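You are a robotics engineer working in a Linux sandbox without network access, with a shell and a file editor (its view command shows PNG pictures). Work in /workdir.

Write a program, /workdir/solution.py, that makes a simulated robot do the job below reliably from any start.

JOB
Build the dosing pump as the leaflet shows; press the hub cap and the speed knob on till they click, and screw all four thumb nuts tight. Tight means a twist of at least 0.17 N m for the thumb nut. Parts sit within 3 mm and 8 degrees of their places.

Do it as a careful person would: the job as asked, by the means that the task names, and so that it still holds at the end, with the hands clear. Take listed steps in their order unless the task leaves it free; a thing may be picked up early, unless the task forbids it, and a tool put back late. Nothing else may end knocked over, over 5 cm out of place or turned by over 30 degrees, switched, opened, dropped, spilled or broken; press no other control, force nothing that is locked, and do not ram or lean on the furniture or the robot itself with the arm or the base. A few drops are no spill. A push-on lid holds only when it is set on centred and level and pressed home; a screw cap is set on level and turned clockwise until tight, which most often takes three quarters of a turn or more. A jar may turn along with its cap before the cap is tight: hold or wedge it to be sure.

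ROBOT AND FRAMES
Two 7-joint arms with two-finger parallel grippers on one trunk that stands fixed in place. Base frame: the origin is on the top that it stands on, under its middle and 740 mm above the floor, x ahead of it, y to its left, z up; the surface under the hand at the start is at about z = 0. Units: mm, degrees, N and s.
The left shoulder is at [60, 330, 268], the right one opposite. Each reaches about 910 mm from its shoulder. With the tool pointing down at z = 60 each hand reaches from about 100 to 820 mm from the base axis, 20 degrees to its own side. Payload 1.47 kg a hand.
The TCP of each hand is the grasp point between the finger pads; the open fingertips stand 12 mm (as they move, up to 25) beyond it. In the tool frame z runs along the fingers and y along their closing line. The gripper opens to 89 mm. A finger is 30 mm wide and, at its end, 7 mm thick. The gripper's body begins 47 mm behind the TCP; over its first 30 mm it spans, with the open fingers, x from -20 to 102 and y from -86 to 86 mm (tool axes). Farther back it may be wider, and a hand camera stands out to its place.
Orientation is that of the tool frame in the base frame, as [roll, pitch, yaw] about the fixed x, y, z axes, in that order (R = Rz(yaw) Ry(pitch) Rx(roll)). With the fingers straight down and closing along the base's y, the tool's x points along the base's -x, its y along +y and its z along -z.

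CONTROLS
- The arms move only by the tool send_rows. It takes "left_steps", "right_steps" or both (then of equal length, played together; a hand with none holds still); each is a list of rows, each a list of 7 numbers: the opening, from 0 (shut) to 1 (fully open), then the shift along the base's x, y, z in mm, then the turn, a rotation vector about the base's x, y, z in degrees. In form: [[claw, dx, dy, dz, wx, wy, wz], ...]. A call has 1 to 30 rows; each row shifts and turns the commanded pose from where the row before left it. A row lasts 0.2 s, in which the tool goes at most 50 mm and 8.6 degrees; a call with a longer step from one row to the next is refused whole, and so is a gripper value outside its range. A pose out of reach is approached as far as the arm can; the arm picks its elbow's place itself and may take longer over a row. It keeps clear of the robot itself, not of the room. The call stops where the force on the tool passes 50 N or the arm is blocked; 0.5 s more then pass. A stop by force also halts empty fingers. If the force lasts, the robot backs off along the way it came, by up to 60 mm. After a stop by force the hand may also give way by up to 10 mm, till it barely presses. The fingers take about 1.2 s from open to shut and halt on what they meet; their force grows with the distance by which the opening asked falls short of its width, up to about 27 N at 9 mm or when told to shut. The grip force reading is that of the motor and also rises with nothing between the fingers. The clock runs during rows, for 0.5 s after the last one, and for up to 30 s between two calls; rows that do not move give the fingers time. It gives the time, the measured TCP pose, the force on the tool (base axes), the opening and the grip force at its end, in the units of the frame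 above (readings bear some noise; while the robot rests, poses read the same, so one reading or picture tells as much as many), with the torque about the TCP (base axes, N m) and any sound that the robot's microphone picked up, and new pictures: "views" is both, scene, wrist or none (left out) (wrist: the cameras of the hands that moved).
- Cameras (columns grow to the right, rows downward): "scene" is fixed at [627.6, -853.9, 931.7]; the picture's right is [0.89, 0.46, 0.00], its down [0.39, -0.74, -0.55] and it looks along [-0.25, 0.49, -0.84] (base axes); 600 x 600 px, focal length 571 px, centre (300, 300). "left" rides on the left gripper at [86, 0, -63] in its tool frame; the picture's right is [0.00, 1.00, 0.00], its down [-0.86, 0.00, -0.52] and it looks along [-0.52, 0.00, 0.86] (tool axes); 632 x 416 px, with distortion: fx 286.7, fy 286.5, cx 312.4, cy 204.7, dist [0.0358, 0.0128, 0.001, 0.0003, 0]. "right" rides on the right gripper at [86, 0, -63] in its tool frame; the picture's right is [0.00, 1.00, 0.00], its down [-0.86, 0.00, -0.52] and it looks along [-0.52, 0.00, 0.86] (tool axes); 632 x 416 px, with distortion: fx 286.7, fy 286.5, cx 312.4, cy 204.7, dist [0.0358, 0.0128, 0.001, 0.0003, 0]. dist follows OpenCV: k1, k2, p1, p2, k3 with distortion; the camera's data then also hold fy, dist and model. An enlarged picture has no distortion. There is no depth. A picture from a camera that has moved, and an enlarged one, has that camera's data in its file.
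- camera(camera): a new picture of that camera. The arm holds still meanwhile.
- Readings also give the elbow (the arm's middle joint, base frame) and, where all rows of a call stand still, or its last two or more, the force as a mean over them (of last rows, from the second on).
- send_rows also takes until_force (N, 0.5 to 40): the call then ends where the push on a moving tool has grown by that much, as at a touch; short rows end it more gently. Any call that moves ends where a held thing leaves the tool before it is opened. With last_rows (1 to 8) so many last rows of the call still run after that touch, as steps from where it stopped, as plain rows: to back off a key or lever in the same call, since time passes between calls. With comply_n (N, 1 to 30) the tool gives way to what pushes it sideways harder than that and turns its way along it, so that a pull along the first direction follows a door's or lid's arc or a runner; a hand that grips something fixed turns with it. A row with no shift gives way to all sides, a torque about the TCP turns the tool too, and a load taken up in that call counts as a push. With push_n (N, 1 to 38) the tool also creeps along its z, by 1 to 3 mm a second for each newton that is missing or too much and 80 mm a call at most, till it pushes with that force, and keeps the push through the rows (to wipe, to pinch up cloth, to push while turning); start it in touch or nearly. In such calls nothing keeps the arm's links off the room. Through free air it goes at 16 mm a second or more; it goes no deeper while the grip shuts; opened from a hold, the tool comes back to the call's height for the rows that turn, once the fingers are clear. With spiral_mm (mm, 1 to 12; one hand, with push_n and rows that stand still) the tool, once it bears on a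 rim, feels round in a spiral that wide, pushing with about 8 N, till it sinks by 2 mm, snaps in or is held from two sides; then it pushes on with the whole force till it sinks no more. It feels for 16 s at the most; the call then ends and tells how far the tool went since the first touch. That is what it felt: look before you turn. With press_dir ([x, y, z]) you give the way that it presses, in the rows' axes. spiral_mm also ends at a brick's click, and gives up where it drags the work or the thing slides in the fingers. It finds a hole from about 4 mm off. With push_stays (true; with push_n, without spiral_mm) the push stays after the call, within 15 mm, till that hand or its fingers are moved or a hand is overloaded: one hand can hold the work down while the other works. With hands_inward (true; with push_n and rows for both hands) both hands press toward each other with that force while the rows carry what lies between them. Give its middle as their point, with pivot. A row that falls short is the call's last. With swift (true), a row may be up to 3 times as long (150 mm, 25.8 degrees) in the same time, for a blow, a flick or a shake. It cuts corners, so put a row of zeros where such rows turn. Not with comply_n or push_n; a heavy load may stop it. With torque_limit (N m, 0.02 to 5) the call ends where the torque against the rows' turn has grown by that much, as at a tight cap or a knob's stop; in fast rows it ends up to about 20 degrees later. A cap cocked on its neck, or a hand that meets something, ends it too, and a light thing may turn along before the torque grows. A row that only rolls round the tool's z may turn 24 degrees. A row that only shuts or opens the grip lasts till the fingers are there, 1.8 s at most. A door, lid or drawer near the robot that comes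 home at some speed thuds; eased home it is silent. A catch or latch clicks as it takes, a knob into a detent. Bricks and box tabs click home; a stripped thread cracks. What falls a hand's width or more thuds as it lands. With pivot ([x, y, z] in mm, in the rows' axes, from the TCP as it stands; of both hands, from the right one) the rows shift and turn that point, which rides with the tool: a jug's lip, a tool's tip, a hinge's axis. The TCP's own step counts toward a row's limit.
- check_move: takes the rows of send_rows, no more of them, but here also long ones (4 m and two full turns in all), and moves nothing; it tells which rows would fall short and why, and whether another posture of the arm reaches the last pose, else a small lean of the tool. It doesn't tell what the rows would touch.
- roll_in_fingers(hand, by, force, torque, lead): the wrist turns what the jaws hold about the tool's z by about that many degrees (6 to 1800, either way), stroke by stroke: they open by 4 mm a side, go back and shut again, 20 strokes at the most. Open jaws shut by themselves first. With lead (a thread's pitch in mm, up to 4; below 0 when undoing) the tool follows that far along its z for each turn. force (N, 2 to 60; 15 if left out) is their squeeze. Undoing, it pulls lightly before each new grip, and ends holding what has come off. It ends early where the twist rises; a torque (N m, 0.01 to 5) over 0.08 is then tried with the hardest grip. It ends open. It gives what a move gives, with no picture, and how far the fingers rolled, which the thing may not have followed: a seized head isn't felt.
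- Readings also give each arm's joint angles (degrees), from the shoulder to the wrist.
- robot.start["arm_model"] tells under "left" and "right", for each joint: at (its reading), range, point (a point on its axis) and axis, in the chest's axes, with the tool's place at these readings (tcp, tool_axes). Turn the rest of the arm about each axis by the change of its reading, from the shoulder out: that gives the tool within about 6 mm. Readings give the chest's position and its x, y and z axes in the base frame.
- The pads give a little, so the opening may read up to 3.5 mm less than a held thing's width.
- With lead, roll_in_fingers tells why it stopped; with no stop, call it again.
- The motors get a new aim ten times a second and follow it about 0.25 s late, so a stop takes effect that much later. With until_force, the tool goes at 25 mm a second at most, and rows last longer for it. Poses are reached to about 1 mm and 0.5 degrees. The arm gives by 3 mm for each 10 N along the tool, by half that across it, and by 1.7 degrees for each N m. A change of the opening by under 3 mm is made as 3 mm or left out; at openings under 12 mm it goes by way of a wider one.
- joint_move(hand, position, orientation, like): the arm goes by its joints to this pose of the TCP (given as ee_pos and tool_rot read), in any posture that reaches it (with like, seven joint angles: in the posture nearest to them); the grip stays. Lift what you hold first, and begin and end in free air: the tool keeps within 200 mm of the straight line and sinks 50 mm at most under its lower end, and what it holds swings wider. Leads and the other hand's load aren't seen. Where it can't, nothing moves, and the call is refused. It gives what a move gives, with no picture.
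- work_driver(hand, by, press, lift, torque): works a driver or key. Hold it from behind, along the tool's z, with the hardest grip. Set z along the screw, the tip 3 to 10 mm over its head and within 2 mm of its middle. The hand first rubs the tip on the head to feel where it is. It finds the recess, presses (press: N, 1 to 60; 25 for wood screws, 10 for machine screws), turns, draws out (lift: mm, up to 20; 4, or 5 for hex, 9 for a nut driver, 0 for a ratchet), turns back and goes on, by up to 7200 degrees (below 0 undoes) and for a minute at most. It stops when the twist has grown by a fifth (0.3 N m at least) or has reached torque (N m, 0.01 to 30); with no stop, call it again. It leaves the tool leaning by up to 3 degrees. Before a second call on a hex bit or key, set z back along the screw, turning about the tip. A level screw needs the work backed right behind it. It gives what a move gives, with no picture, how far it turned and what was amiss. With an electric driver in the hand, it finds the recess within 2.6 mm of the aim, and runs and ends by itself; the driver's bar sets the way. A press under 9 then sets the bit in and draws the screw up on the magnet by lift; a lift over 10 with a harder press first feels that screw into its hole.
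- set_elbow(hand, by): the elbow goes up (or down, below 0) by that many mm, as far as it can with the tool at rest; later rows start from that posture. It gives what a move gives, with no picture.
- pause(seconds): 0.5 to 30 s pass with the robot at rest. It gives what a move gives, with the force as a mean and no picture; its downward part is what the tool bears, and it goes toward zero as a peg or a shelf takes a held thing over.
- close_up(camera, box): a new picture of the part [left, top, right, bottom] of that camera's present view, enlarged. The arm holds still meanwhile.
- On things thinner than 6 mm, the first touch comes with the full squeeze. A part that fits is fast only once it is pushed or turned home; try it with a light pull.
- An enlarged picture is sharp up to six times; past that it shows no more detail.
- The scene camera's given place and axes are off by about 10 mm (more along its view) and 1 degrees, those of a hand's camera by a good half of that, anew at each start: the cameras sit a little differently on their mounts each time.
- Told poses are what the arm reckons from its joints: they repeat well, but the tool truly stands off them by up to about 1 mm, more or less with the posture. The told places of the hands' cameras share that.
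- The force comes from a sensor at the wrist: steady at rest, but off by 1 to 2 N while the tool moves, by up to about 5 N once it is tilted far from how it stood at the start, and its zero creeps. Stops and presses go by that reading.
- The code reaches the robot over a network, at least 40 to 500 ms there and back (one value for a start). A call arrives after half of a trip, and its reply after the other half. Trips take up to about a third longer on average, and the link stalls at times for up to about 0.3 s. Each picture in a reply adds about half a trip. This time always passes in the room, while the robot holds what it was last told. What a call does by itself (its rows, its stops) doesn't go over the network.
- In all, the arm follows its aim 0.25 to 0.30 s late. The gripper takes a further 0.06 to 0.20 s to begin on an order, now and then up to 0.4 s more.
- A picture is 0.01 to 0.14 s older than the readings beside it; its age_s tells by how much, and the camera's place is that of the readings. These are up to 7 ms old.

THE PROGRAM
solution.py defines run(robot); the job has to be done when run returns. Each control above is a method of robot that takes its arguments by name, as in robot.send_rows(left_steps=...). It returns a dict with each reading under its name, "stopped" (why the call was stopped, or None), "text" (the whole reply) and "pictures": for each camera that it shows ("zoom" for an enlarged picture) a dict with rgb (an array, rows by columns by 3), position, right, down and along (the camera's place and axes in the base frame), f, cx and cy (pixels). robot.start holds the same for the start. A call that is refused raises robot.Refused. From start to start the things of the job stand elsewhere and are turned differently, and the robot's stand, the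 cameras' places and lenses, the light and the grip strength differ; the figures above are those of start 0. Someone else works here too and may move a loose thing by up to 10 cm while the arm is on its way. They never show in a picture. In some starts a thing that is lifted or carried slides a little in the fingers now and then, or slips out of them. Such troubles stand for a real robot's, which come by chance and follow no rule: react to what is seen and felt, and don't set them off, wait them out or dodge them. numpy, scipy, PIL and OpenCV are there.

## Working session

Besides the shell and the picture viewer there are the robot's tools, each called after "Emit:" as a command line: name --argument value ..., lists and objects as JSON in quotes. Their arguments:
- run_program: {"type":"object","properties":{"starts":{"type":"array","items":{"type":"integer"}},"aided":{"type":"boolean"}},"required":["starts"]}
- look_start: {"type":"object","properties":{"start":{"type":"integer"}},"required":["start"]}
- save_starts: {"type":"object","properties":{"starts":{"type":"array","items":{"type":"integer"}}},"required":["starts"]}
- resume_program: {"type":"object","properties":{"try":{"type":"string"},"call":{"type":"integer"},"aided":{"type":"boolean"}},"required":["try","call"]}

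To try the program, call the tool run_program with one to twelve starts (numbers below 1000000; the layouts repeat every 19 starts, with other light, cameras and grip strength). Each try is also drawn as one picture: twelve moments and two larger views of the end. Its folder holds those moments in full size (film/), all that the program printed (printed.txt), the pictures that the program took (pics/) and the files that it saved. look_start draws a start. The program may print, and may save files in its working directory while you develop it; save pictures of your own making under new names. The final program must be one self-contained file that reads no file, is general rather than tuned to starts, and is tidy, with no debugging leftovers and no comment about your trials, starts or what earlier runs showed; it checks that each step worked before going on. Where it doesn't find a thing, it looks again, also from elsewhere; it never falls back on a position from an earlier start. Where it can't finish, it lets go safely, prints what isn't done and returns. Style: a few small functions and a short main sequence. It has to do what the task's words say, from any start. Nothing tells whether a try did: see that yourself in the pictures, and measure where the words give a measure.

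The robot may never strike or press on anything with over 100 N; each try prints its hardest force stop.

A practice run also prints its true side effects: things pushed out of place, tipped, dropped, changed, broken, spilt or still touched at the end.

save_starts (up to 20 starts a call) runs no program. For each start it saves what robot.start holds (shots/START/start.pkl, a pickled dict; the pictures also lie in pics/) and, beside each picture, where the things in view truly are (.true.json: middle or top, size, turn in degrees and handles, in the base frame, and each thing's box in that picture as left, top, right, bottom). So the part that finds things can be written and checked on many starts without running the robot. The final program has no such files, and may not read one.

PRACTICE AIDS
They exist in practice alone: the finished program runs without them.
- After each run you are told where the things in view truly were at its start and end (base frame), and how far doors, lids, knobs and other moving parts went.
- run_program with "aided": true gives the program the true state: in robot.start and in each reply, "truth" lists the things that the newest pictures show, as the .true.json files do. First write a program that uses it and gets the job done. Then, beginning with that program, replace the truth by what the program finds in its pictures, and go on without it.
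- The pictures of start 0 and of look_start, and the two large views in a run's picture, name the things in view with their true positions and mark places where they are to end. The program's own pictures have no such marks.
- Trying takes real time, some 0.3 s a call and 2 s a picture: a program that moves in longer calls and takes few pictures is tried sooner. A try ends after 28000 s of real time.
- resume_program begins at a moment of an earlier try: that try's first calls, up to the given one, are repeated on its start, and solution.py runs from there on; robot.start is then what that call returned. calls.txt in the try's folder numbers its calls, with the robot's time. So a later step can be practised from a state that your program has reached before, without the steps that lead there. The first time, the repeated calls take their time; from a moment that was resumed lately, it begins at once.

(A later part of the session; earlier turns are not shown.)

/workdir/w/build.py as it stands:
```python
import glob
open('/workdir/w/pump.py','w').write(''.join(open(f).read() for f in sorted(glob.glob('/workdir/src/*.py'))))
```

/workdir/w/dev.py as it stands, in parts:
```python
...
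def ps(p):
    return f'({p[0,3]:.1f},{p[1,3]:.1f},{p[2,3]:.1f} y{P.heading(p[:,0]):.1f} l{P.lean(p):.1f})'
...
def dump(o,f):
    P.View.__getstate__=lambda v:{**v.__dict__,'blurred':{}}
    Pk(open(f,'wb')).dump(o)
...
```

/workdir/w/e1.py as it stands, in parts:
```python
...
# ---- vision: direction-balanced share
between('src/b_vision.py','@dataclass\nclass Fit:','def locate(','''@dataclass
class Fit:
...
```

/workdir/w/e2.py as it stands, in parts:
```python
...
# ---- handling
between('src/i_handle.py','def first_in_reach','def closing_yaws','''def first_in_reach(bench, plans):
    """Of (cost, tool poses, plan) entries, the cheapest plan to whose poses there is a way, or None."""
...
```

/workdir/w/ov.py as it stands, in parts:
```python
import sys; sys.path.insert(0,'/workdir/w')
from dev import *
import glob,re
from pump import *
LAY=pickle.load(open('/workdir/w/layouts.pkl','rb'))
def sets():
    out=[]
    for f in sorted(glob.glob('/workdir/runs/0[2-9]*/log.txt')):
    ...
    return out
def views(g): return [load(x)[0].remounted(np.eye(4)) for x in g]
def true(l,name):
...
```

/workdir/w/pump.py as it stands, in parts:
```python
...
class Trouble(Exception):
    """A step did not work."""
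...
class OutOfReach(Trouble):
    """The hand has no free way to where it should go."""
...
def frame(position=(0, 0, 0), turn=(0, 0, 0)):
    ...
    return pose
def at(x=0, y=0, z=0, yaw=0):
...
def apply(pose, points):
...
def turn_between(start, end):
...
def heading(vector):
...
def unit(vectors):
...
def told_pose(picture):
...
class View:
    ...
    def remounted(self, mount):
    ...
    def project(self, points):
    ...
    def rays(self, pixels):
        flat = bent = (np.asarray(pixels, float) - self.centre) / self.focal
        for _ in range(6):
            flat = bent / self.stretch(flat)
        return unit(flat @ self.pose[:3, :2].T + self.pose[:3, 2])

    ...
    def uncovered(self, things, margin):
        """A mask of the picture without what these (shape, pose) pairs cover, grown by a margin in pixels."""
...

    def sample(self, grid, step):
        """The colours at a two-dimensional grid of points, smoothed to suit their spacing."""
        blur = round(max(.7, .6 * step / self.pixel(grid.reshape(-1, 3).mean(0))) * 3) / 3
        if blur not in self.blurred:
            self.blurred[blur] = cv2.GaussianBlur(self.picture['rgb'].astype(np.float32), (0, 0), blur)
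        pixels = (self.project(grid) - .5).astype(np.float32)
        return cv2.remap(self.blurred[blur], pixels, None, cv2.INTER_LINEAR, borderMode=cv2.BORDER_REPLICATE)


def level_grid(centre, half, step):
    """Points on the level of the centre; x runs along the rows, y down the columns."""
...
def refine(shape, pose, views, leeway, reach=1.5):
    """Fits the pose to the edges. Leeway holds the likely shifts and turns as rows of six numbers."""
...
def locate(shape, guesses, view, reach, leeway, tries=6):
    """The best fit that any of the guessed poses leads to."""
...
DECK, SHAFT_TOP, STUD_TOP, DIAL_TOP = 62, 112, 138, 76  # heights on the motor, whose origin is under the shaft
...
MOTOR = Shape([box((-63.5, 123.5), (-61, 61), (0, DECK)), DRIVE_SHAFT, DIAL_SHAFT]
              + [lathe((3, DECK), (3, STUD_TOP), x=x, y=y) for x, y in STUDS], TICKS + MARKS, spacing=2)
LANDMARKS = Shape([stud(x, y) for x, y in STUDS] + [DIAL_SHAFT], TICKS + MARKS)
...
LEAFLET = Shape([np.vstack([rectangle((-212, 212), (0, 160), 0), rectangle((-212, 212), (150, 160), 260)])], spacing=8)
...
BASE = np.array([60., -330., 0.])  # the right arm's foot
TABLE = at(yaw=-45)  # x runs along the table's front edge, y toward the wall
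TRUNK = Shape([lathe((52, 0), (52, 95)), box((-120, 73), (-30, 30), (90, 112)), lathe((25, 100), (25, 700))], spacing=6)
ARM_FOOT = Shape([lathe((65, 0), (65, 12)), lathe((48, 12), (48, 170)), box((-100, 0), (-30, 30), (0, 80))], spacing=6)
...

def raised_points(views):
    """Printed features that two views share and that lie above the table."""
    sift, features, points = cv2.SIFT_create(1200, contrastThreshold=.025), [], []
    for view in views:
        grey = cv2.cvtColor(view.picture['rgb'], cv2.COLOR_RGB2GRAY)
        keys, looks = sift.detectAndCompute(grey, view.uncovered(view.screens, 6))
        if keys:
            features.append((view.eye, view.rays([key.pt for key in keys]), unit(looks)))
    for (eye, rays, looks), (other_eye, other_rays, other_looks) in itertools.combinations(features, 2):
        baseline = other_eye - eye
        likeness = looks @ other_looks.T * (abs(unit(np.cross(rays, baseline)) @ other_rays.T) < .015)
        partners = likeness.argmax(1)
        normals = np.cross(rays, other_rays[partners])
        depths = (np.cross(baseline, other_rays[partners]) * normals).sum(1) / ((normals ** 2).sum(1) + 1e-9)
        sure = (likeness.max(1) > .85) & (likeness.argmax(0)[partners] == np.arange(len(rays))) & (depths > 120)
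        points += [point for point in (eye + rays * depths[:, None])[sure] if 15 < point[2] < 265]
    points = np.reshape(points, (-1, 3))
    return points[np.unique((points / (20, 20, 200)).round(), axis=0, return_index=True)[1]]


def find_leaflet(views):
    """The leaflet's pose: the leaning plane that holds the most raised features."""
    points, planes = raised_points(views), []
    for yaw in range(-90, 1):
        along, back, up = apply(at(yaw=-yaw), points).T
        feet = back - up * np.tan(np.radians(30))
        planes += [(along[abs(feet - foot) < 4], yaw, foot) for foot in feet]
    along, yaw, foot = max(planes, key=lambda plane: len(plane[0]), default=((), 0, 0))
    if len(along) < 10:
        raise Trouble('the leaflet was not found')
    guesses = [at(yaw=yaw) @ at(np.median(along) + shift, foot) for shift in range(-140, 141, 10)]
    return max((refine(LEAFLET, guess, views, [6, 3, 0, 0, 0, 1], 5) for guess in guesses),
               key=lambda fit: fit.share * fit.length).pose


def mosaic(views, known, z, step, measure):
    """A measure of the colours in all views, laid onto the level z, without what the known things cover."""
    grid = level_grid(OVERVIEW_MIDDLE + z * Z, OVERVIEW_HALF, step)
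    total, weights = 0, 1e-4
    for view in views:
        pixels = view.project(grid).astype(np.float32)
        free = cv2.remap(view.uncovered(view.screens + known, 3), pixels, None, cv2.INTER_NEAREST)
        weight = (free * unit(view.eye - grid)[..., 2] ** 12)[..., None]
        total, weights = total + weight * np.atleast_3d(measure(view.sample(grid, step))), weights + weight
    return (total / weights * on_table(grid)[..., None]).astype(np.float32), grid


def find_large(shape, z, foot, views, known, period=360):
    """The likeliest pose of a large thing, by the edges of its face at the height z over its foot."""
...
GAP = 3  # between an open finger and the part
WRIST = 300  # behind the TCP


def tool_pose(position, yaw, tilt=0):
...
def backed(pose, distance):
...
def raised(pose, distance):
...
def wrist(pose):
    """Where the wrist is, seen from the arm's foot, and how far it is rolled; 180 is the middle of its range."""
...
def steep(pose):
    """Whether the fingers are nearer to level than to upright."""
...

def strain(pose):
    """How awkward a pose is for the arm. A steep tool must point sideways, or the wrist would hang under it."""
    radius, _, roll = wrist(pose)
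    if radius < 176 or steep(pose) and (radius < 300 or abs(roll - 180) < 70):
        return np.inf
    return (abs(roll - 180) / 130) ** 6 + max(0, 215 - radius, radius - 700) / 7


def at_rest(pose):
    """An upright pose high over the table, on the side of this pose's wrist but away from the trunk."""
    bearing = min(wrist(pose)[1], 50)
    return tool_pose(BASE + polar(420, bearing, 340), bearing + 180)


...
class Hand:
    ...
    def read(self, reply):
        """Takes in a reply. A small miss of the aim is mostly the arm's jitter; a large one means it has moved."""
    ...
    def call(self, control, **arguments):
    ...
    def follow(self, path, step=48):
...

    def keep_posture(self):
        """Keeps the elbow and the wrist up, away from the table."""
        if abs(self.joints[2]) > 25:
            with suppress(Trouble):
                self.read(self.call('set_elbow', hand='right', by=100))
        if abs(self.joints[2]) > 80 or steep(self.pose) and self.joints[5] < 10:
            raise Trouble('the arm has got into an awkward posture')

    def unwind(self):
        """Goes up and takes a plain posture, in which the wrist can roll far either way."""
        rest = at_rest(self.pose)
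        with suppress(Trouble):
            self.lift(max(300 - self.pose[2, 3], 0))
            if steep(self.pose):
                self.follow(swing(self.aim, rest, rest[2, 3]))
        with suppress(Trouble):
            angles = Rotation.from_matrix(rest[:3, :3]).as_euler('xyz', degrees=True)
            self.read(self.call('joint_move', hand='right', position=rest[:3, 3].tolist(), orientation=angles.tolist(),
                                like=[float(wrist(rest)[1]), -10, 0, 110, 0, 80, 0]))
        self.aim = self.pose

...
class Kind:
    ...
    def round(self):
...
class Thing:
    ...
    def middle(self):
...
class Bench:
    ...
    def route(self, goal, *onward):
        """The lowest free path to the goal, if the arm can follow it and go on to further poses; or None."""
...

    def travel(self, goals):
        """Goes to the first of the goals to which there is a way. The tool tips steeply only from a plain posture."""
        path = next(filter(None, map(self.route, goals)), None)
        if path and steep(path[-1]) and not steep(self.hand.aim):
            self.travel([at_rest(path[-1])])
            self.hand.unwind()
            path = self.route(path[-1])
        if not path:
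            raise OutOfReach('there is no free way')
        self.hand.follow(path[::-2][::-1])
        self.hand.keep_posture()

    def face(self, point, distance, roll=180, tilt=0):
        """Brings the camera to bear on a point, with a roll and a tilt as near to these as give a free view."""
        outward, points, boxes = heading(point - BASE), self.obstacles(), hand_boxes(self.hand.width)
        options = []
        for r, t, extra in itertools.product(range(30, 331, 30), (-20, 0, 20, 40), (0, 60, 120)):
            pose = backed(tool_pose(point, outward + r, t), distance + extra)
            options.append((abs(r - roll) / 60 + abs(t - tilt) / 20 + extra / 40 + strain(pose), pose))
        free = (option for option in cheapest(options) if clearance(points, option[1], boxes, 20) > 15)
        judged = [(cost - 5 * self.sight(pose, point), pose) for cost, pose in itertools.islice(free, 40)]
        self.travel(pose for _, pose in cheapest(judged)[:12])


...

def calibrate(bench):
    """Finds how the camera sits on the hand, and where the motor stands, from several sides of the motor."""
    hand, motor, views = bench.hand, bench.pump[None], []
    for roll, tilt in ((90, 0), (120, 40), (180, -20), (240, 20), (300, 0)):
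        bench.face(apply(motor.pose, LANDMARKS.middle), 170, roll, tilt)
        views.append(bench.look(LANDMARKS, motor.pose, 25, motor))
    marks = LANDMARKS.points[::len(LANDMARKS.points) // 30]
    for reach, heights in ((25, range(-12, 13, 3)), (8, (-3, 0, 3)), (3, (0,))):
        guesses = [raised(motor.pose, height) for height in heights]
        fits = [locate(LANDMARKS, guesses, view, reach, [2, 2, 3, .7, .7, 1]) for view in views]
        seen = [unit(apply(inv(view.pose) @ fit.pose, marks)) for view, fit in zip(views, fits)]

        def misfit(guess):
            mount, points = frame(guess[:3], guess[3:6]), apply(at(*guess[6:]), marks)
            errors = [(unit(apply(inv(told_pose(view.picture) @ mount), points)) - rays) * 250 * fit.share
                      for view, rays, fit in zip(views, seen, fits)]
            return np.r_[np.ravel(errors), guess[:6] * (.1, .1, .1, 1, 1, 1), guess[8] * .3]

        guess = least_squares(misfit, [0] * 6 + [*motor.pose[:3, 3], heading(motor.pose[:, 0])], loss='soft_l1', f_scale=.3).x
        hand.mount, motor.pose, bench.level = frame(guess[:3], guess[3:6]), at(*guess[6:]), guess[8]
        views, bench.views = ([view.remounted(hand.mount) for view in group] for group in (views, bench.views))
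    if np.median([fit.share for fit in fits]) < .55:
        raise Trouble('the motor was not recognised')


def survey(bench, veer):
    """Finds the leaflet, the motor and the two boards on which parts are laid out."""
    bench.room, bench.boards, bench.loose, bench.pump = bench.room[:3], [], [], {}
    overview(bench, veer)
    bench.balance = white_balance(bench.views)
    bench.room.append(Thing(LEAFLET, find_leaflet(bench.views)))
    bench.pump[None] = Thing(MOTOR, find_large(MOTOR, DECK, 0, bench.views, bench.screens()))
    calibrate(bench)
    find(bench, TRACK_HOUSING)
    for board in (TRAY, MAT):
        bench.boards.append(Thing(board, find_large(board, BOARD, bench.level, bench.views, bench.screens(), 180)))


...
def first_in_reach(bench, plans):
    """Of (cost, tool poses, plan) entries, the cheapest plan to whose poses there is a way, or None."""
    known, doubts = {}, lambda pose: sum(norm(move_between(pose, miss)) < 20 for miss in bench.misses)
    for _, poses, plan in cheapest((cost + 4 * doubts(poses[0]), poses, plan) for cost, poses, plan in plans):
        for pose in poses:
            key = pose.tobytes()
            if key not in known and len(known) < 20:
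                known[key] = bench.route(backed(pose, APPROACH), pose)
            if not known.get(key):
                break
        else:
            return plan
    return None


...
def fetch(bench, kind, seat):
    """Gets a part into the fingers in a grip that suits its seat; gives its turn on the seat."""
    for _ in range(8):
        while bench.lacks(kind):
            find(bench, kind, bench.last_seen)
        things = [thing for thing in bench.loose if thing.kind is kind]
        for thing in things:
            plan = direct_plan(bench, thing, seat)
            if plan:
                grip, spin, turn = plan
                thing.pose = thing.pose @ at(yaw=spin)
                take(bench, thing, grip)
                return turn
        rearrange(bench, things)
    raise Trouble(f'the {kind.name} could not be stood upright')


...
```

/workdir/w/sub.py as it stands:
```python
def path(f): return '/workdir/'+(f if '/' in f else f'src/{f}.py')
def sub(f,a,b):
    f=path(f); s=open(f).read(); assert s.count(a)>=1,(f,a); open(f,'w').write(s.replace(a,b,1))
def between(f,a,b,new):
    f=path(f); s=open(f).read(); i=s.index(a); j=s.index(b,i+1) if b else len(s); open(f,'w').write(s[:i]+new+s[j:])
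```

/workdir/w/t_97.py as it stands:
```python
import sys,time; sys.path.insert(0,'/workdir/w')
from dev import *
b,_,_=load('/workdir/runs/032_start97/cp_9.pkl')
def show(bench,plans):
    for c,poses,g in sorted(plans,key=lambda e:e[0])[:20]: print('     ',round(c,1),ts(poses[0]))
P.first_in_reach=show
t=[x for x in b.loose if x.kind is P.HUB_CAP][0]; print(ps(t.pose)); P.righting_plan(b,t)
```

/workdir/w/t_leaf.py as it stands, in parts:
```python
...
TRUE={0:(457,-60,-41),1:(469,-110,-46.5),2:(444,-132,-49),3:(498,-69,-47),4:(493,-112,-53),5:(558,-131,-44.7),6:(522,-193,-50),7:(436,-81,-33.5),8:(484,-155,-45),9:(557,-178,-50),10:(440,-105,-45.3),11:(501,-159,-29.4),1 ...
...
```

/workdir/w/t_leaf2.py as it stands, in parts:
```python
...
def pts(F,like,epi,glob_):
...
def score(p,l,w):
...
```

View /workdir/w/m1.png

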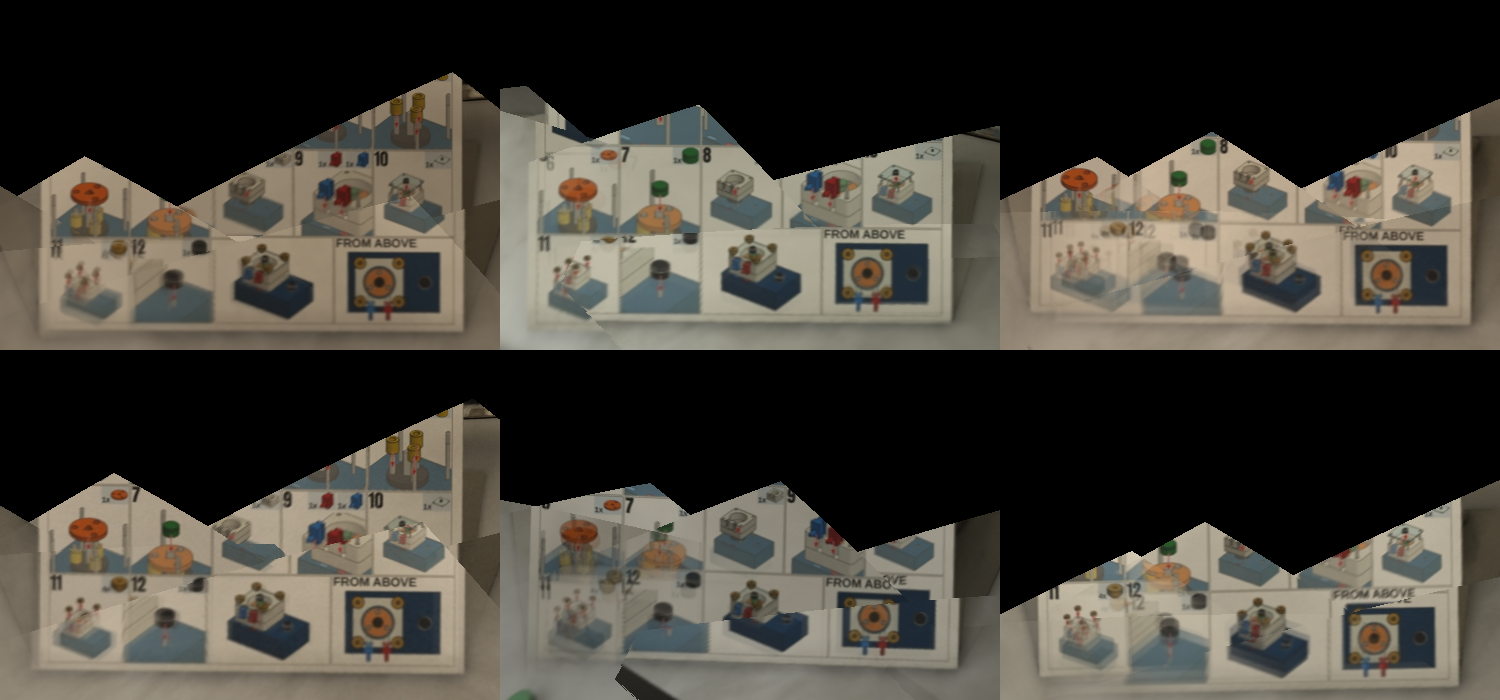

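View /workdir/w/m2.png

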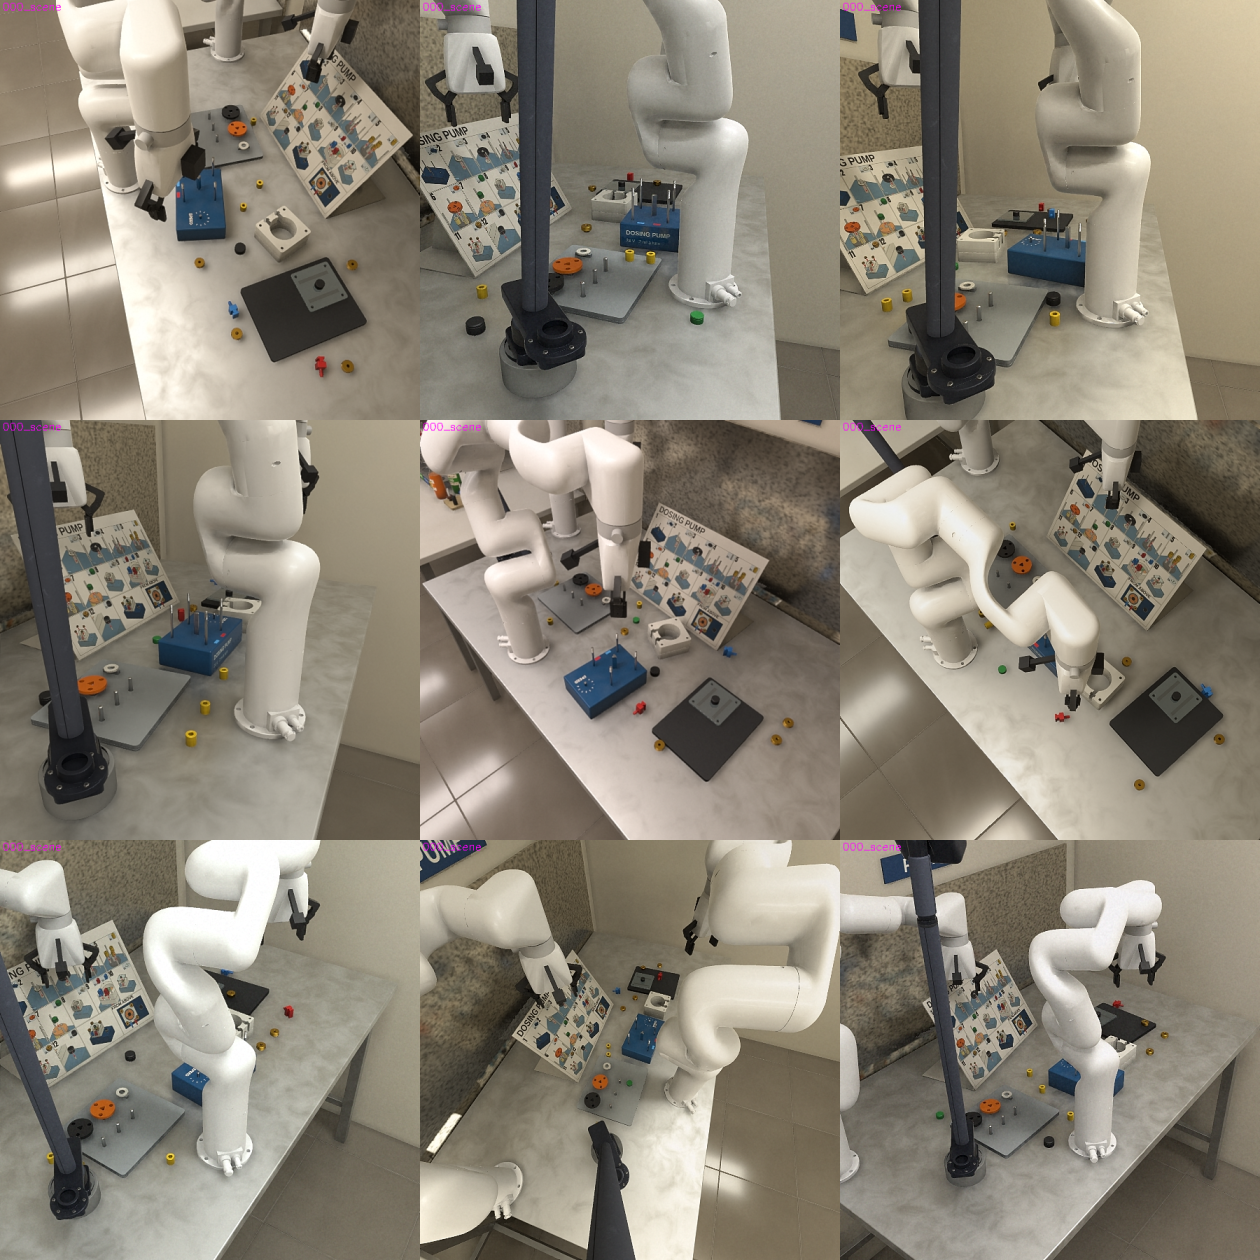

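```bash
cd /workdir/w && cat > t_leaf4.py <<'E'
from t_leaf import *
from t_leaf2 import pts,score
def feats2(V,step=1.2):
    sift,F=cv2.SIFT_create(1200,contrastThreshold=.025),[]
    plane=TABLE@frame((430,310,90),60*X)
    grid=apply(plane,level_grid(0*Z,400,step))[int(150/step):-int(200/step)]
    for view in V:
        grey=cv2.cvtColor(view.sample(grid,step),cv2.COLOR_RGB2GRAY).astype(np.uint8)
        free=cv2.remap(view.uncovered(view.screens,6),view.project(grid).astype(np.float32),None,cv2.INTER_NEAREST)
        keys,looks=sift.detectAndCompute(grey,free)
        if keys:
            c,r=np.round([k.pt for k in keys]).astype(int).T
            F.append((view.eye,unit(grid[r,c]-view.eye),unit(looks)))
    return F
D=[(n,l,feats2(views(g))) for n,l,g in sets()]; print([len(f[1]) for f in D[0][2]])
pickle.dump(D,open('/workdir/w/leaf_feats2.pkl','wb'))
for like,epi,g in ((.85,.015,0),(.85,.025,1),(.9,.025,0),(.9,.03,1)):
    PP=[pts(F,like,epi,g) for n,l,F in D]
    for w in (4,7):
        r=np.array([score(p,l,w) for p,(n,l,F) in zip(PP,D)]); q=r[:,0]/r[:,1]
        print(like,epi,g,w,'n',np.median([len(p) for p in PP]),'good',np.percentile(r[:,0],[0,10,50]).round(),'ratio',np.sort(q)[:8].round(2),np.median(q).round(2),[D[i][0][4:] for i in np.argsort(q)[:3]],flush=True)
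E
time python3 t_leaf4.py
```

```text
[24, 115, 165, 341, 300, 179, 5]
0.85 0.015 0 4 n 64.0 good [ 9. 23. 47.] ratio [1.48 1.59 1.78 2.7  3.17 3.44 3.91 4.52] 5.08 ['start58/0', 'start102/0', 'start102/1']
0.85 0.015 0 7 n 64.0 good [11. 25. 55.] ratio [1.3  1.33 1.5  2.41 3.01 3.11 3.12 3.19] 4.25 ['start58/0', 'start102/0', 'start102/1']
0.85 0.025 1 4 n 65.0 good [22. 32. 49.] ratio [1.48 2.7  3.19 3.2  3.71 3.96 4.11 4.27] 5.51 ['start58/0', 'start102/1', 'start104/0']
0.85 0.025 1 7 n 65.0 good [26. 37. 56.] ratio [1.31 2.41 2.53 2.76 3.21 3.28 3.37 3.39] 4.17 ['start58/0', 'start104/0', 'start102/1']
0.9 0.025 0 4 n 60.0 good [19. 30. 46.] ratio [1.47 2.81 2.87 3.01 3.62 3.78 3.89 3.98] 5.49 ['start58/0', 'start102/1', 'start54/0']
0.9 0.025 0 7 n 60.0 good [23. 33. 53.] ratio [1.28 2.43 2.56 2.69 3.01 3.03 3.34 3.37] 4.4 ['start58/0', 'start43/0', 'start54/0']
0.9 0.03 1 4 n 60.0 good [19. 30. 47.] ratio [1.47 2.91 3.62 3.65 3.97 3.98 3.98 4.06] 5.6 ['start58/0', 'start54/0', 'start56/0']
0.9 0.03 1 7 n 60.0 good [22. 33. 53.] ratio [1.28 2.57 2.99 3.04 3.16 3.2  3.5  3.65] 4.46 ['start58/0', 'start54/0', 'start102/1']/workdir/w/t_leaf4.py:20: RuntimeWarning: divide by zero encountered in divide
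  r=np.array([score(p,l,w) for p,(n,l,F) in zip(PP,D)]); q=r[:,0]/r[:,1]

real	0m22.400s
user	0m24.874s
sys	0m1.651s
```

```bash
cd /workdir/w && python3 - <<'E'
from sub import *
between('d_survey','def raised_points','def mosaic','''def raised_points(views):
    """Features above the table that two views share, once each is redrawn on a plane that leans like the leaflet."""
    sift, features, points = cv2.SIFT_create(1200, contrastThreshold=.025), [], []
    grid = apply(TABLE @ frame((430, 310, 90), 60 * X), level_grid(0 * Z, 400, 1.2)[125:-165])
    for view in views:
        grey = cv2.cvtColor(view.sample(grid, 1.2), cv2.COLOR_RGB2GRAY).astype(np.uint8)
        keys, looks = sift.detectAndCompute(grey, view.free(grid))
        if keys:
            columns, rows = np.round([key.pt for key in keys]).astype(int).T
            features.append((view.eye, unit(grid[rows, columns] - view.eye), unit(looks)))
    for (eye, rays, looks), (other_eye, other_rays, other_looks) in itertools.combinations(features, 2):
        baseline, likeness = other_eye - eye, looks @ other_looks.T
        partners = other_rays[likeness.argmax(1)]
        normals = np.cross(rays, partners)
        depths = (np.cross(baseline, partners) * normals).sum(1) / ((normals ** 2).sum(1) + 1e-9)
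        meeting = (abs(unit(np.cross(rays, baseline)) * partners).sum(1) < .025) & (depths > 120)
        points += [point for point in (eye + rays * depths[:, None])[meeting & (likeness.max(1) > .88)] if 15 < point[2] < 265]
    points = np.reshape(points, (-1, 3))
    return points[np.unique((points / (20, 20, 200)).round(), axis=0, return_index=True)[1]]


def find_leaflet(views):
    """The leaflet's pose: the leaning plane that holds the most raised features."""
    points, planes = raised_points(views), []
    for yaw in range(-90, 1):
        along, back, up = apply(at(yaw=-yaw), points).T
        feet = back - up * np.tan(np.radians(30))
        planes += [(along[abs(feet - foot) < 5], yaw, foot) for foot in feet]
    along, yaw, foot = max(planes, key=lambda plane: len(plane[0]), default=((), 0, 0))
    if len(along) < 10:
        raise Trouble('the leaflet was not found')
    guesses = [at(yaw=yaw) @ at(np.median(along) + shift, foot) for shift in range(-140, 141, 10)]
    return max((refine(LEAFLET, guess, views, [6, 3, 0, 0, 0, 1], 5) for guess in guesses),
               key=lambda fit: fit.share * fit.length).pose


''')
sub('d_survey',"(abs(unit(np.cross(rays, baseline)) * partners).sum(1) < .025)","(abs((unit(np.cross(rays, baseline)) * partners).sum(1)) < .025)")
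sub('d_survey','''        pixels = view.project(grid).astype(np.float32)
        free = cv2.remap(view.uncovered(view.screens + known, 3), pixels, None, cv2.INTER_NEAREST)
        weight = (free * unit(view.eye - grid)[..., 2] ** 12)[..., None]
''','''        weight = (view.free(grid, known) * unit(view.eye - grid)[..., 2] ** 12)[..., None]
''')
sub('b_vision','''    def sample(self, grid, step):''','''    def free(self, grid, known=()):
        """1 at those points of a grid that are in the picture and apart from the screens and the known things."""
        mask = self.uncovered([*self.screens, *known], 3)
        return cv2.remap(mask, self.project(grid).astype(np.float32), None, cv2.INTER_NEAREST)

    def sample(self, grid, step):''')
between('h_find','    marks = LANDMARKS','def survey','''    marks = LANDMARKS.points[::len(LANDMARKS.points) // 30]
    ways = (motor.pose, motor.pose @ at(2 * MOTOR.middle[0], yaw=180))
    for reach, heights in ((25, range(-20, 21, 4)), (8, (-3, 0, 3)), (3, (0,))):
        guesses = [raised(way, height) for way in ways for height in heights]
        fits = [locate(LANDMARKS, guesses, view, reach, [2, 2, 3, .7, .7, 1]) for view in views]
        seen = [unit(apply(inv(view.pose) @ fit.pose, marks)) for view, fit in zip(views, fits)]

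        def misfit(guess):
            mount, points = frame(guess[:3], guess[3:6]), apply(at(*guess[6:]), marks)
            errors = [(unit(apply(inv(told_pose(view.picture) @ mount), points)) - rays) * 250 * fit.share
                      for view, rays, fit in zip(views, seen, fits)]
            return np.r_[np.ravel(errors), guess[:6] * (.1, .1, .1, 1, 1, 1), guess[8] * .3]

        best = max(fits, key=lambda fit: fit.share).pose
        guess = least_squares(misfit, [0] * 6 + [*best[:3, 3], heading(best[:, 0])], loss='soft_l1', f_scale=.3).x
        mount, ways = frame(guess[:3], guess[3:6]), [at(*guess[6:])]
        views = [view.remounted(mount) for view in views]
    if np.median([fit.share for fit in fits]) < .55:
        raise Trouble('the motor was not recognised')
    bench.hand.mount, motor.pose, bench.level = mount, ways[0], guess[8]
    bench.views = [view.remounted(mount) for view in bench.views]


''')
sub('h_find','hand, motor, views = bench.hand, bench.pump[None], []','motor, views = bench.pump[None], []')
sub('h_find','''    calibrate(bench)
''','''    calibrate(bench)
    bench.room[-1].pose = find_leaflet(bench.views)
''')
E
python3 build.py; cat > t_leaf5.py <<'E'
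from t_leaf import *
for n,l,g in sets():
    V=views(g); t=time.time(); lf=find_leaflet(V); T=at(*TRUE[l][:2],0,TRUE[l][2]); e=inv(T)@lf
    known=[(TRUNK,at()),(ARM_FOOT,frame(BASE)),(LEAFLET,lf)]; t=time.time()-t
    m=find_large(MOTOR,DECK,0,V,known); em=inv(true(l,'pump motor'))@m@at(30)
    print(n,l,'leaf',ps(e),'motor',ps(em),round(t,1),flush=True)
E
python3 t_leaf5.py
```

```text
023_start20/0 1 leaf (-5.4,-12.0,0.0 y-0.7 l0.0) motor (-5.2,2.4,0.0 y0.7 l0.0) 1.4
023_start29/0 10 leaf (-5.9,2.9,0.0 y0.0 l0.0) motor (-3.7,4.0,0.0 y0.2 l0.0) 1.3
023_start30/0 11 leaf (3.6,-1.9,0.0 y-0.2 l0.0) motor (2.3,-1.7,0.0 y-0.2 l0.0) 1.2
023_start31/0 12 leaf (3.1,1.9,0.0 y0.0 l0.0) motor (2.6,-5.7,0.0 y-0.3 l0.0) 1.3
025_start39/0 1 leaf (-0.5,0.9,0.0 y0.6 l0.0) motor (6.7,5.9,0.0 y-0.3 l0.0) 1.2
025_start43/0 5 leaf (-7.8,-2.5,0.0 y0.6 l0.0) motor (3.0,-0.4,0.0 y-0.5 l0.0) 1.2
025_start47/0 9 leaf (-0.4,4.1,0.0 y0.2 l0.0) motor (7.2,1.8,0.0 y0.6 l0.0) 1.3
025_start48/0 10 leaf (13.6,4.5,0.0 y-0.1 l0.0) motor (4.4,4.6,0.0 y-0.3 l0.0) 1.3
025_start49/0 11 leaf (7.8,-10.5,0.0 y0.8 l0.0) motor (-8.5,-6.7,0.0 y-0.5 l0.0) 1.5
025_start53/0 15 leaf (9.9,-4.9,0.0 y-0.9 l0.0) motor (2.4,-4.4,-0.0 y-1.3 l0.0) 1.4
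025_start54/0 16 leaf (13.6,-2.3,0.0 y0.4 l0.0) motor (2.6,-9.8,0.0 y0.2 l0.0) 1.4
025_start54/1 16 leaf (1.4,0.5,0.0 y-0.5 l0.0) motor (3.0,-9.6,-0.0 y0.1 l0.0) 1.8
025_start56/0 18 leaf (-2.6,10.5,0.0 y-0.5 l0.0) motor (5.8,5.1,0.0 y0.8 l0.0) 1.4
028_start58/0 1 leaf (8.4,14.7,0.0 y-1.5 l0.0) motor (6.7,-12.7,0.0 y-0.2 l0.0) 1.4
028_start62/0 5 leaf (5.5,-0.1,0.0 y0.3 l0.0) motor (2.1,1.1,0.0 y0.5 l0.0) 1.4
028_start67/0 10 leaf (-1.6,-1.1,0.0 y0.5 l0.0) motor (0.6,2.6,0.0 y0.4 l0.0) 1.7
028_start75/0 18 leaf (-12.2,4.8,0.0 y0.6 l0.0) motor (3.4,-4.6,0.0 y-1.2 l0.0) 1.5
031_start77/0 1 leaf (-0.4,-0.5,0.0 y-0.0 l0.0) motor (3.8,0.6,0.0 y-0.4 l0.0) 1.3
031_start81/0 5 leaf (1.1,-4.0,0.0 y0.4 l0.0) motor (0.6,5.9,0.0 y0.3 l0.0) 1.3
031_start86/0 10 leaf (3.6,-0.1,0.0 y-0.3 l0.0) motor (3.6,2.3,0.0 y-0.5 l0.0) 1.4
031_start94/0 18 leaf (2.6,-2.3,0.0 y0.8 l0.0) motor (-2.9,-6.0,0.0 y0.5 l0.0) 1.3
032_start101/0 6 leaf (0.9,-0.4,0.0 y0.1 l0.0) motor (2.5,-0.1,0.0 y0.3 l0.0) 1.3
032_start102/0 7 leaf (-10.2,4.4,0.0 y0.1 l0.0) motor (9.4,-9.2,0.0 y1.2 l0.0) 1.1
032_start102/1 7 leaf (-9.4,-1.4,0.0 y-0.7 l0.0) motor (12.3,-7.1,0.0 y1.2 l0.0) 1.5
032_start103/0 8 leaf (0.0,-0.1,0.0 y-0.2 l0.0) motor (-4.6,4.1,0.0 y-0.4 l0.0) 1.3
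032_start104/0 9 leaf (-7.9,-5.0,0.0 y-0.3 l0.0) motor (-7.8,5.8,0.0 y0.3 l0.0) 1.5
032_start105/0 10 leaf (5.4,-9.3,0.0 y-0.9 l0.0) motor (3.4,-2.1,0.0 y-0.6 l0.0) 1.9
032_start106/0 11 leaf (0.3,9.0,0.0 y0.2 l0.0) motor (5.3,7.5,0.0 y179.7 l0.0) 2.0
032_start106/1 11 leaf (-0.3,7.9,0.0 y0.1 l0.0) motor (3.3,11.8,0.0 y-180.0 l0.0) 2.1
032_start107/0 12 leaf (0.2,1.4,0.0 y0.4 l0.0) motor (-0.6,-3.6,0.0 y0.5 l0.0) 1.5
032_start110/0 15 leaf (4.4,-3.5,0.0 y-1.0 l0.0) motor (-2.6,-7.0,0.0 y-0.1 l0.0) 1.7
032_start95/0 0 leaf (0.8,4.2,0.0 y-0.3 l0.0) motor (-1.1,3.4,-0.0 y1.0 l0.0) 1.7
032_start97/0 2 leaf (0.5,-1.2,0.0 y0.2 l0.0) motor (8.0,3.4,0.0 y-2.2 l0.0) 1.3
032_start98/0 3 leaf (-15.5,3.3,0.0 y1.4 l0.0) motor (4.5,8.9,0.0 y0.3 l0.0) 1.3
032_start99/0 4 leaf (-0.5,-0.2,0.0 y-0.2 l0.0) motor (1.6,2.0,0.0 y0.2 l0.0) 1.4
```

```bash
cd /workdir/w && cat > t_cal.py <<'E'
from ov import *
class B: pass
for n,l,g in sets():
    if not any(k in n for k in sys.argv[1:]): continue
    d=g[0].rsplit('/',1)[0]; fs=sorted(glob.glob(d+'/view*.pkl')); cal=fs[fs.index(g[-1])+1:][:5]
    V=views(g); known=[(TRUNK,at()),(ARM_FOOT,frame(BASE)),(LEAFLET,find_leaflet(V))]
    for flip in (at(),at(60,yaw=180)):
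        b=B(); b.hand=B(); b.views=V; b.pump={None:Thing(MOTOR,find_large(MOTOR,DECK,0,V,known)@flip)}; C=iter(views(cal))
        b.face=lambda *a:None; b.look=lambda *a:next(C); t=time.time()
        try: calibrate(b)
        except Trouble as e: print(n,e); continue
        print(n,b.hand.mount[:3,3],turn_between(at(),b.hand.mount),ps(inv(true(l,'pump motor'))@b.pump[None].pose@at(30)),ps(find_leaflet(b.views)),round(time.time()-t),flush=True)
E
python3 t_cal.py 106 102/1 58/0 101
```

```text
028_start58/0 [ 1.59  9.43 -0.27] [-0.37  0.25  0.33] (-0.7,-0.3,-0.5 y-0.3 l0.0) (470.8,-112.1,0.0 y-47.4 l0.0) 6
028_start58/0 [ 1.58  9.42 -0.27] [-0.37  0.25  0.33] (-0.7,-0.3,-0.5 y-0.3 l0.0) (470.8,-112.1,0.0 y-47.4 l0.0) 6
032_start101/0 [-5.57  5.21 11.95] [ 0.3   0.55 -0.01] (0.2,0.8,0.4 y0.2 l0.0) (522.7,-188.3,-0.0 y-49.1 l0.0) 5
032_start101/0 [-5.58  5.21 11.94] [ 0.3   0.55 -0.01] (0.2,0.8,0.4 y0.2 l0.0) (522.7,-188.3,0.0 y-49.1 l0.0) 5
032_start102/1 [8.62 2.47 5.32] [0.2  0.53 0.04] (0.1,-0.6,-0.3 y0.1 l0.0) (432.0,-79.4,0.0 y-35.2 l0.0) 5
032_start102/1 [8.62 2.47 5.32] [0.2  0.53 0.04] (0.1,-0.6,-0.3 y0.1 l0.0) (432.0,-79.4,0.0 y-35.2 l0.0) 5
032_start106/0 [  2.52  -1.82 -19.51] [-0.7   0.5  -0.24] (0.8,0.4,0.6 y-0.0 l0.0) (499.5,-157.4,0.0 y-29.6 l0.0) 5
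032_start106/0 [  2.55  -1.82 -19.53] [-0.7   0.49 -0.22] (0.8,0.5,0.6 y-0.0 l0.0) (499.7,-155.8,0.0 y-30.3 l0.0) 5
032_start106/1 [  2.54  -2.09 -19.29] [-0.72  0.53 -0.36] (0.7,0.4,0.3 y0.1 l0.0) (500.7,-155.6,0.0 y-29.2 l0.0) 5
032_start106/1 [  2.54  -2.09 -19.29] [-0.72  0.53 -0.36] (0.7,0.4,0.3 y0.1 l0.0) (500.4,-155.5,0.0 y-29.3 l0.0) 5
```

```bash
cd /workdir/w && python3 - <<'E'
from sub import *
between('e_hand','def strain','def at_rest','''def strain(pose):
    """How awkward a pose is for the arm. A steep tool must point sideways, or the wrist would hang under it."""
    radius, _, roll = wrist(pose)
    fold = np.hypot(radius - SHOULDER[0], backed(pose, WRIST)[2, 3] - SHOULDER[1])
    if min(radius, fold) < 100 or steep(pose) and (radius < 300 or abs(roll - 180) < 70):
        return np.inf
    cramped = max(0, 139 - fold, (190 - radius) / 2) / 7 + max(0, 125 - norm((pose[:3, 3] - BASE)[:2])) / 3
    return (abs(roll - 180) / 130) ** 6 + cramped + max(0, radius - 700) / 7


''')
sub('e_hand','WRIST = 300  # behind the TCP\n','WRIST = 300  # behind the TCP\nSHOULDER = 76, 321  # the radius and height of the place near the shoulder to which the wrist cannot fold\n')
between('e_hand','    def keep_posture','    def unwind','''    def keep_posture(self):
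        """Keeps the elbow and the wrist up, away from the table; tells whether they are."""
        if abs(self.joints[2]) > 25:
            with suppress(Trouble):
                self.read(self.call('set_elbow', hand='right', by=100))
        return abs(self.joints[2]) < 80 and not (steep(self.pose) and self.joints[5] < 10)

''')
between('g_bench','    def travel','    def face','''    def go(self, path):
        """Follows a route; tells whether the arm ends in a sound posture."""
        if not path:
            raise OutOfReach('there is no free way')
        self.hand.follow(path[::-2][::-1])
        return self.hand.keep_posture()

    def travel(self, goals):
        """Goes to the first of the goals to which there is a way. The tool tips steeply only from a plain posture."""
        path = next(filter(None, map(self.route, goals)), None)
        if path and steep(path[-1]) and not steep(self.hand.aim):
            self.travel([at_rest(path[-1])])
        elif self.go(path):
            return
        self.hand.unwind()
        if not self.go(self.route(path[-1])):
            raise Trouble('the arm has got into an awkward posture')

''')
sub('i_handle','len(known) < 20','len(known) < 30')
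sub('i_handle','for _ in range(8):\n        while','for _ in range(6):\n        while')
E
python3 build.py; python3 t_97.py; cd ..; grep -E "CHECKPOINT" runs/032_start{95,99,104,101,97}/log.txt | awk '{print $1,$(NF-2),$NF}' | awk -F: '{a[$1]=$0} END{for(k in a)print a[k]}'; grep -n "awkward" -B8 runs/032_start101/log.txt | head -40 | cut -c1-220
```

```text
(-11.8,-261.2,0.4 y-0.1 l0.0)
      11.0 (-15.5,-254.8,30.8 roll173 tilt-22.0 wr217)
      11.2 (-17.1,-256.0,30.8 roll179 tilt-22.0 wr219)
      11.3 (-14.9,-255.9,31.1 roll174 tilt-33.0 wr266)
      11.5 (-16.2,-256.9,31.1 roll180 tilt-33.0 wr269)
      11.5 (-14.3,-251.9,30.8 roll166 tilt-22.0 wr213)
      12.0 (-19.2,-257.0,31.1 roll185 tilt-33.0 wr270)
      12.7 (-22.0,-255.4,30.8 roll186 tilt-22.0 wr222)
      13.3 (-8.7,-255.9,31.1 roll153 tilt-33.0 wr216)
      14.9 (-24.6,-257.8,25.2 roll7 tilt68.0 wr382)
      15.1 (-23.3,-254.6,25.2 roll3 tilt68.0 wr389)
      15.7 (-25.6,-257.5,28.1 roll8 tilt57.0 wr356)
      15.7 (-25.1,-261.2,25.2 roll11 tilt68.0 wr370)
      15.8 (-22.4,-250.6,29.5 roll179 tilt-12.0 wr177)
      15.9 (-22.5,-250.6,25.9 roll360 tilt68.0 wr393)
      15.9 (-8.8,-256.0,30.9 roll336 tilt38.0 wr235)
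      16.0 (-24.2,-254.1,28.1 roll4 tilt57.0 wr363)
      16.2 (-9.9,-254.0,30.8 roll153 tilt-22.0 wr189)
      16.8 (-11.8,-260.2,30.8 roll158 tilt-22.0 wr196)
      17.0 (-21.9,-251.1,28.1 roll360 tilt57.0 wr365)
      17.0 (-10.0,-254.7,31.0 roll334 tilt25.0 wr201)
runs/032_start97/log.txt:[ 9 354
runs/032_start101/log.txt:[ 6 265
runs/032_start95/log.txt:[ 11 381
runs/032_start99/log.txt:[ 2 201
runs/032_start104/log.txt:[ 16 575
335-[ 265   414s  864r] direct roller (40.9,-176.4,0.4 y0.2 l0.0) None
336-[ 266   414s  874r] righting roller (213.7,-305.6,0.4 y0.0 l0.0) ('pick', '(213.7,-320.1,32.8 roll135 tilt-33.0 wr217)', 'w', np.float64(18.0), 'tipping', 0, 'cost', np.float64(3.8))
337-[ 269   426s  878r]   travel -> (213.4,-353.2,83.5 roll141 tilt-33.0 wr241) [-26. -37. -20. 176.  15.  63.  41.]
338-[ 270   426s  879r]   fit#136 ROLLER (213.8,-306.5,0.4 y0.5 l0.0) d=[ 0.1  -0.96  0.  ] t=[0.   0.   0.51] share=0.88 spread=0.86 len=157
339-[ 272   429s  882r]   send_rows n=6 {'until_force': 6} [ 213.9 -320.7   33.1] w 23.6 F [ 0.5 -0.1  0.1] T [0.   0.06 0.04] 
340-[ 272   429s  882r]   feel left 0.5 off goal [0.02 0.38 0.3 ] [ 0.   -0.17 -0.02]
341-[ 274   432s  885r] taken w 18.0 hold [ 5.85  0.   34.83] nominal [ 5.45  0.   35.09]
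342-[ 278   437s  892r]   set_elbow n=0 {'hand': 'right', 'by': 100} [ 435.5 -659.9   93.8] w 18.0 F [ 0.2 -0.3  0.2] T [ 0.03 -0.01 -0.01] J [ 127.  -43. -164.   78.   -9.   93.    6.] OOR: row 1
343:Trying again, since the arm has got into an awkward posture.
344-[ 281   441s  897r]   send_rows n=8 {} [ 478.6 -698.1  183.2] w 18.0 F [ 0.3 -0.5  0. ] T [0.05 0.02 0.  ] OOR: row 2 (row 2: the arm is stretched; short by 12.0 mm and 0.0 degrees)
345-[ 282   441s  897r] REFUSED joint_move it found no way there; nothing moved
346-[ 286   444s  902r]   set_elbow n=0 {'hand': 'right', 'by': 100} [ 434.7 -659.6   92.5] w 18.0 F [ 0.3 -0.2  0.5] T [ 0.   -0.01  0.01] J [ 122.  -45. -157.   78.  -13.   94.    9.] OOR: row 1
347:Trying again, since the arm has got into an awkward posture.
348-[ 289   448s  906r]   send_rows n=8 {} [ 477.8 -698.   182.8] w 18.0 F [0.5 0.  0.2] T [-0.01  0.04  0.05] OOR: row 2 (row 2: the arm is stretched; short by 12.0 mm and 0.0 degrees)
349-[ 290   448s  907r] REFUSED joint_move it found no way there; nothing moved
350-[ 294   452s  911r]   set_elbow n=0 {'hand': 'right', 'by': 100} [ 435.1 -659.6   92.7] w 18.0 F [0.  0.1 0.2] T [-0.03 -0.03  0.02] J [ 122.  -45. -156.   78.  -14.   94.    9.] OOR: row 1
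351:Trying again, since the arm has got into an awkward posture.
352-[ 297   456s  916r]   send_rows n=8 {} [ 478.3 -697.6  183.2] w 18.0 F [ 0.4 -0.2  0.6] T [-0.01  0.    0.02] OOR: row 2 (row 2: the arm is stretched; short by 12.0 mm and 0.0 degrees)
353-[ 298   456s  917r] REFUSED joint_move it found no way there; nothing moved
354-[ 302   459s  921r]   set_elbow n=0 {'hand': 'right', 'by': 100} [ 434.6 -659.8   92.9] w 18.0 F [ 0.2 -0.1  0.2] T [-0.01  0.    0.02] J [ 121.  -45. -154.   78.  -15.   94.   10.] OOR: row 1
355:Trying again, since the arm has got into an awkward posture.
356-[ 305   463s  927r]   send_rows n=8 {} [ 477.5 -698.5  182.5] w 18.0 F [ 0.3  0.1 -0.1] T [-0.01  0.04  0.03] OOR: row 2 (row 2: the arm is stretched; short by 12.0 mm and 0.0 degrees)
357-[ 306   463s  927r] REFUSED joint_move it found no way there; nothing moved
358-[ 310   467s  932r]   set_elbow n=0 {'hand': 'right', 'by': 100} [ 434.8 -659.6   92.9] w 18.0 F [0.5 0.  0.4] T [-0.02  0.03  0.04] J [ 127.  -43. -164.   78.   -9.   93.    6.] OOR: row 1
359:Trying again, since the arm has got into an awkward posture.
360-[ 313   471s  941r]   send_rows n=8 {} [ 478.4 -696.7  185. ] w 18.0 F [1.1 0.1 0.6] T [-0.05  0.07  0.07] OOR: row 2 (row 2: the arm is stretched; short by 10.0 mm and 0.0 degrees)
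361-[ 314   471s  942r] REFUSED joint_move it found no way there; nothing moved
362-[ 318   474s  946r]   set_elbow n=0 {'hand': 'right', 'by': 100} [ 434.9 -660.4   92.9] w 18.0 F [ 0.5 -0.1  0.3] T [-0.01  0.02  0.03] J [ 125.  -44. -160.   78.  -11.   93.    7.] OOR: row 1
363:Stopped, since the arm has got into an awkward posture. Not done: roller, roller, keeper disc, hub cap, track housing, inlet fitting, outlet fitting, cover, thumb nut, thumb nut, thumb nut, thumb nut, speed knob
```

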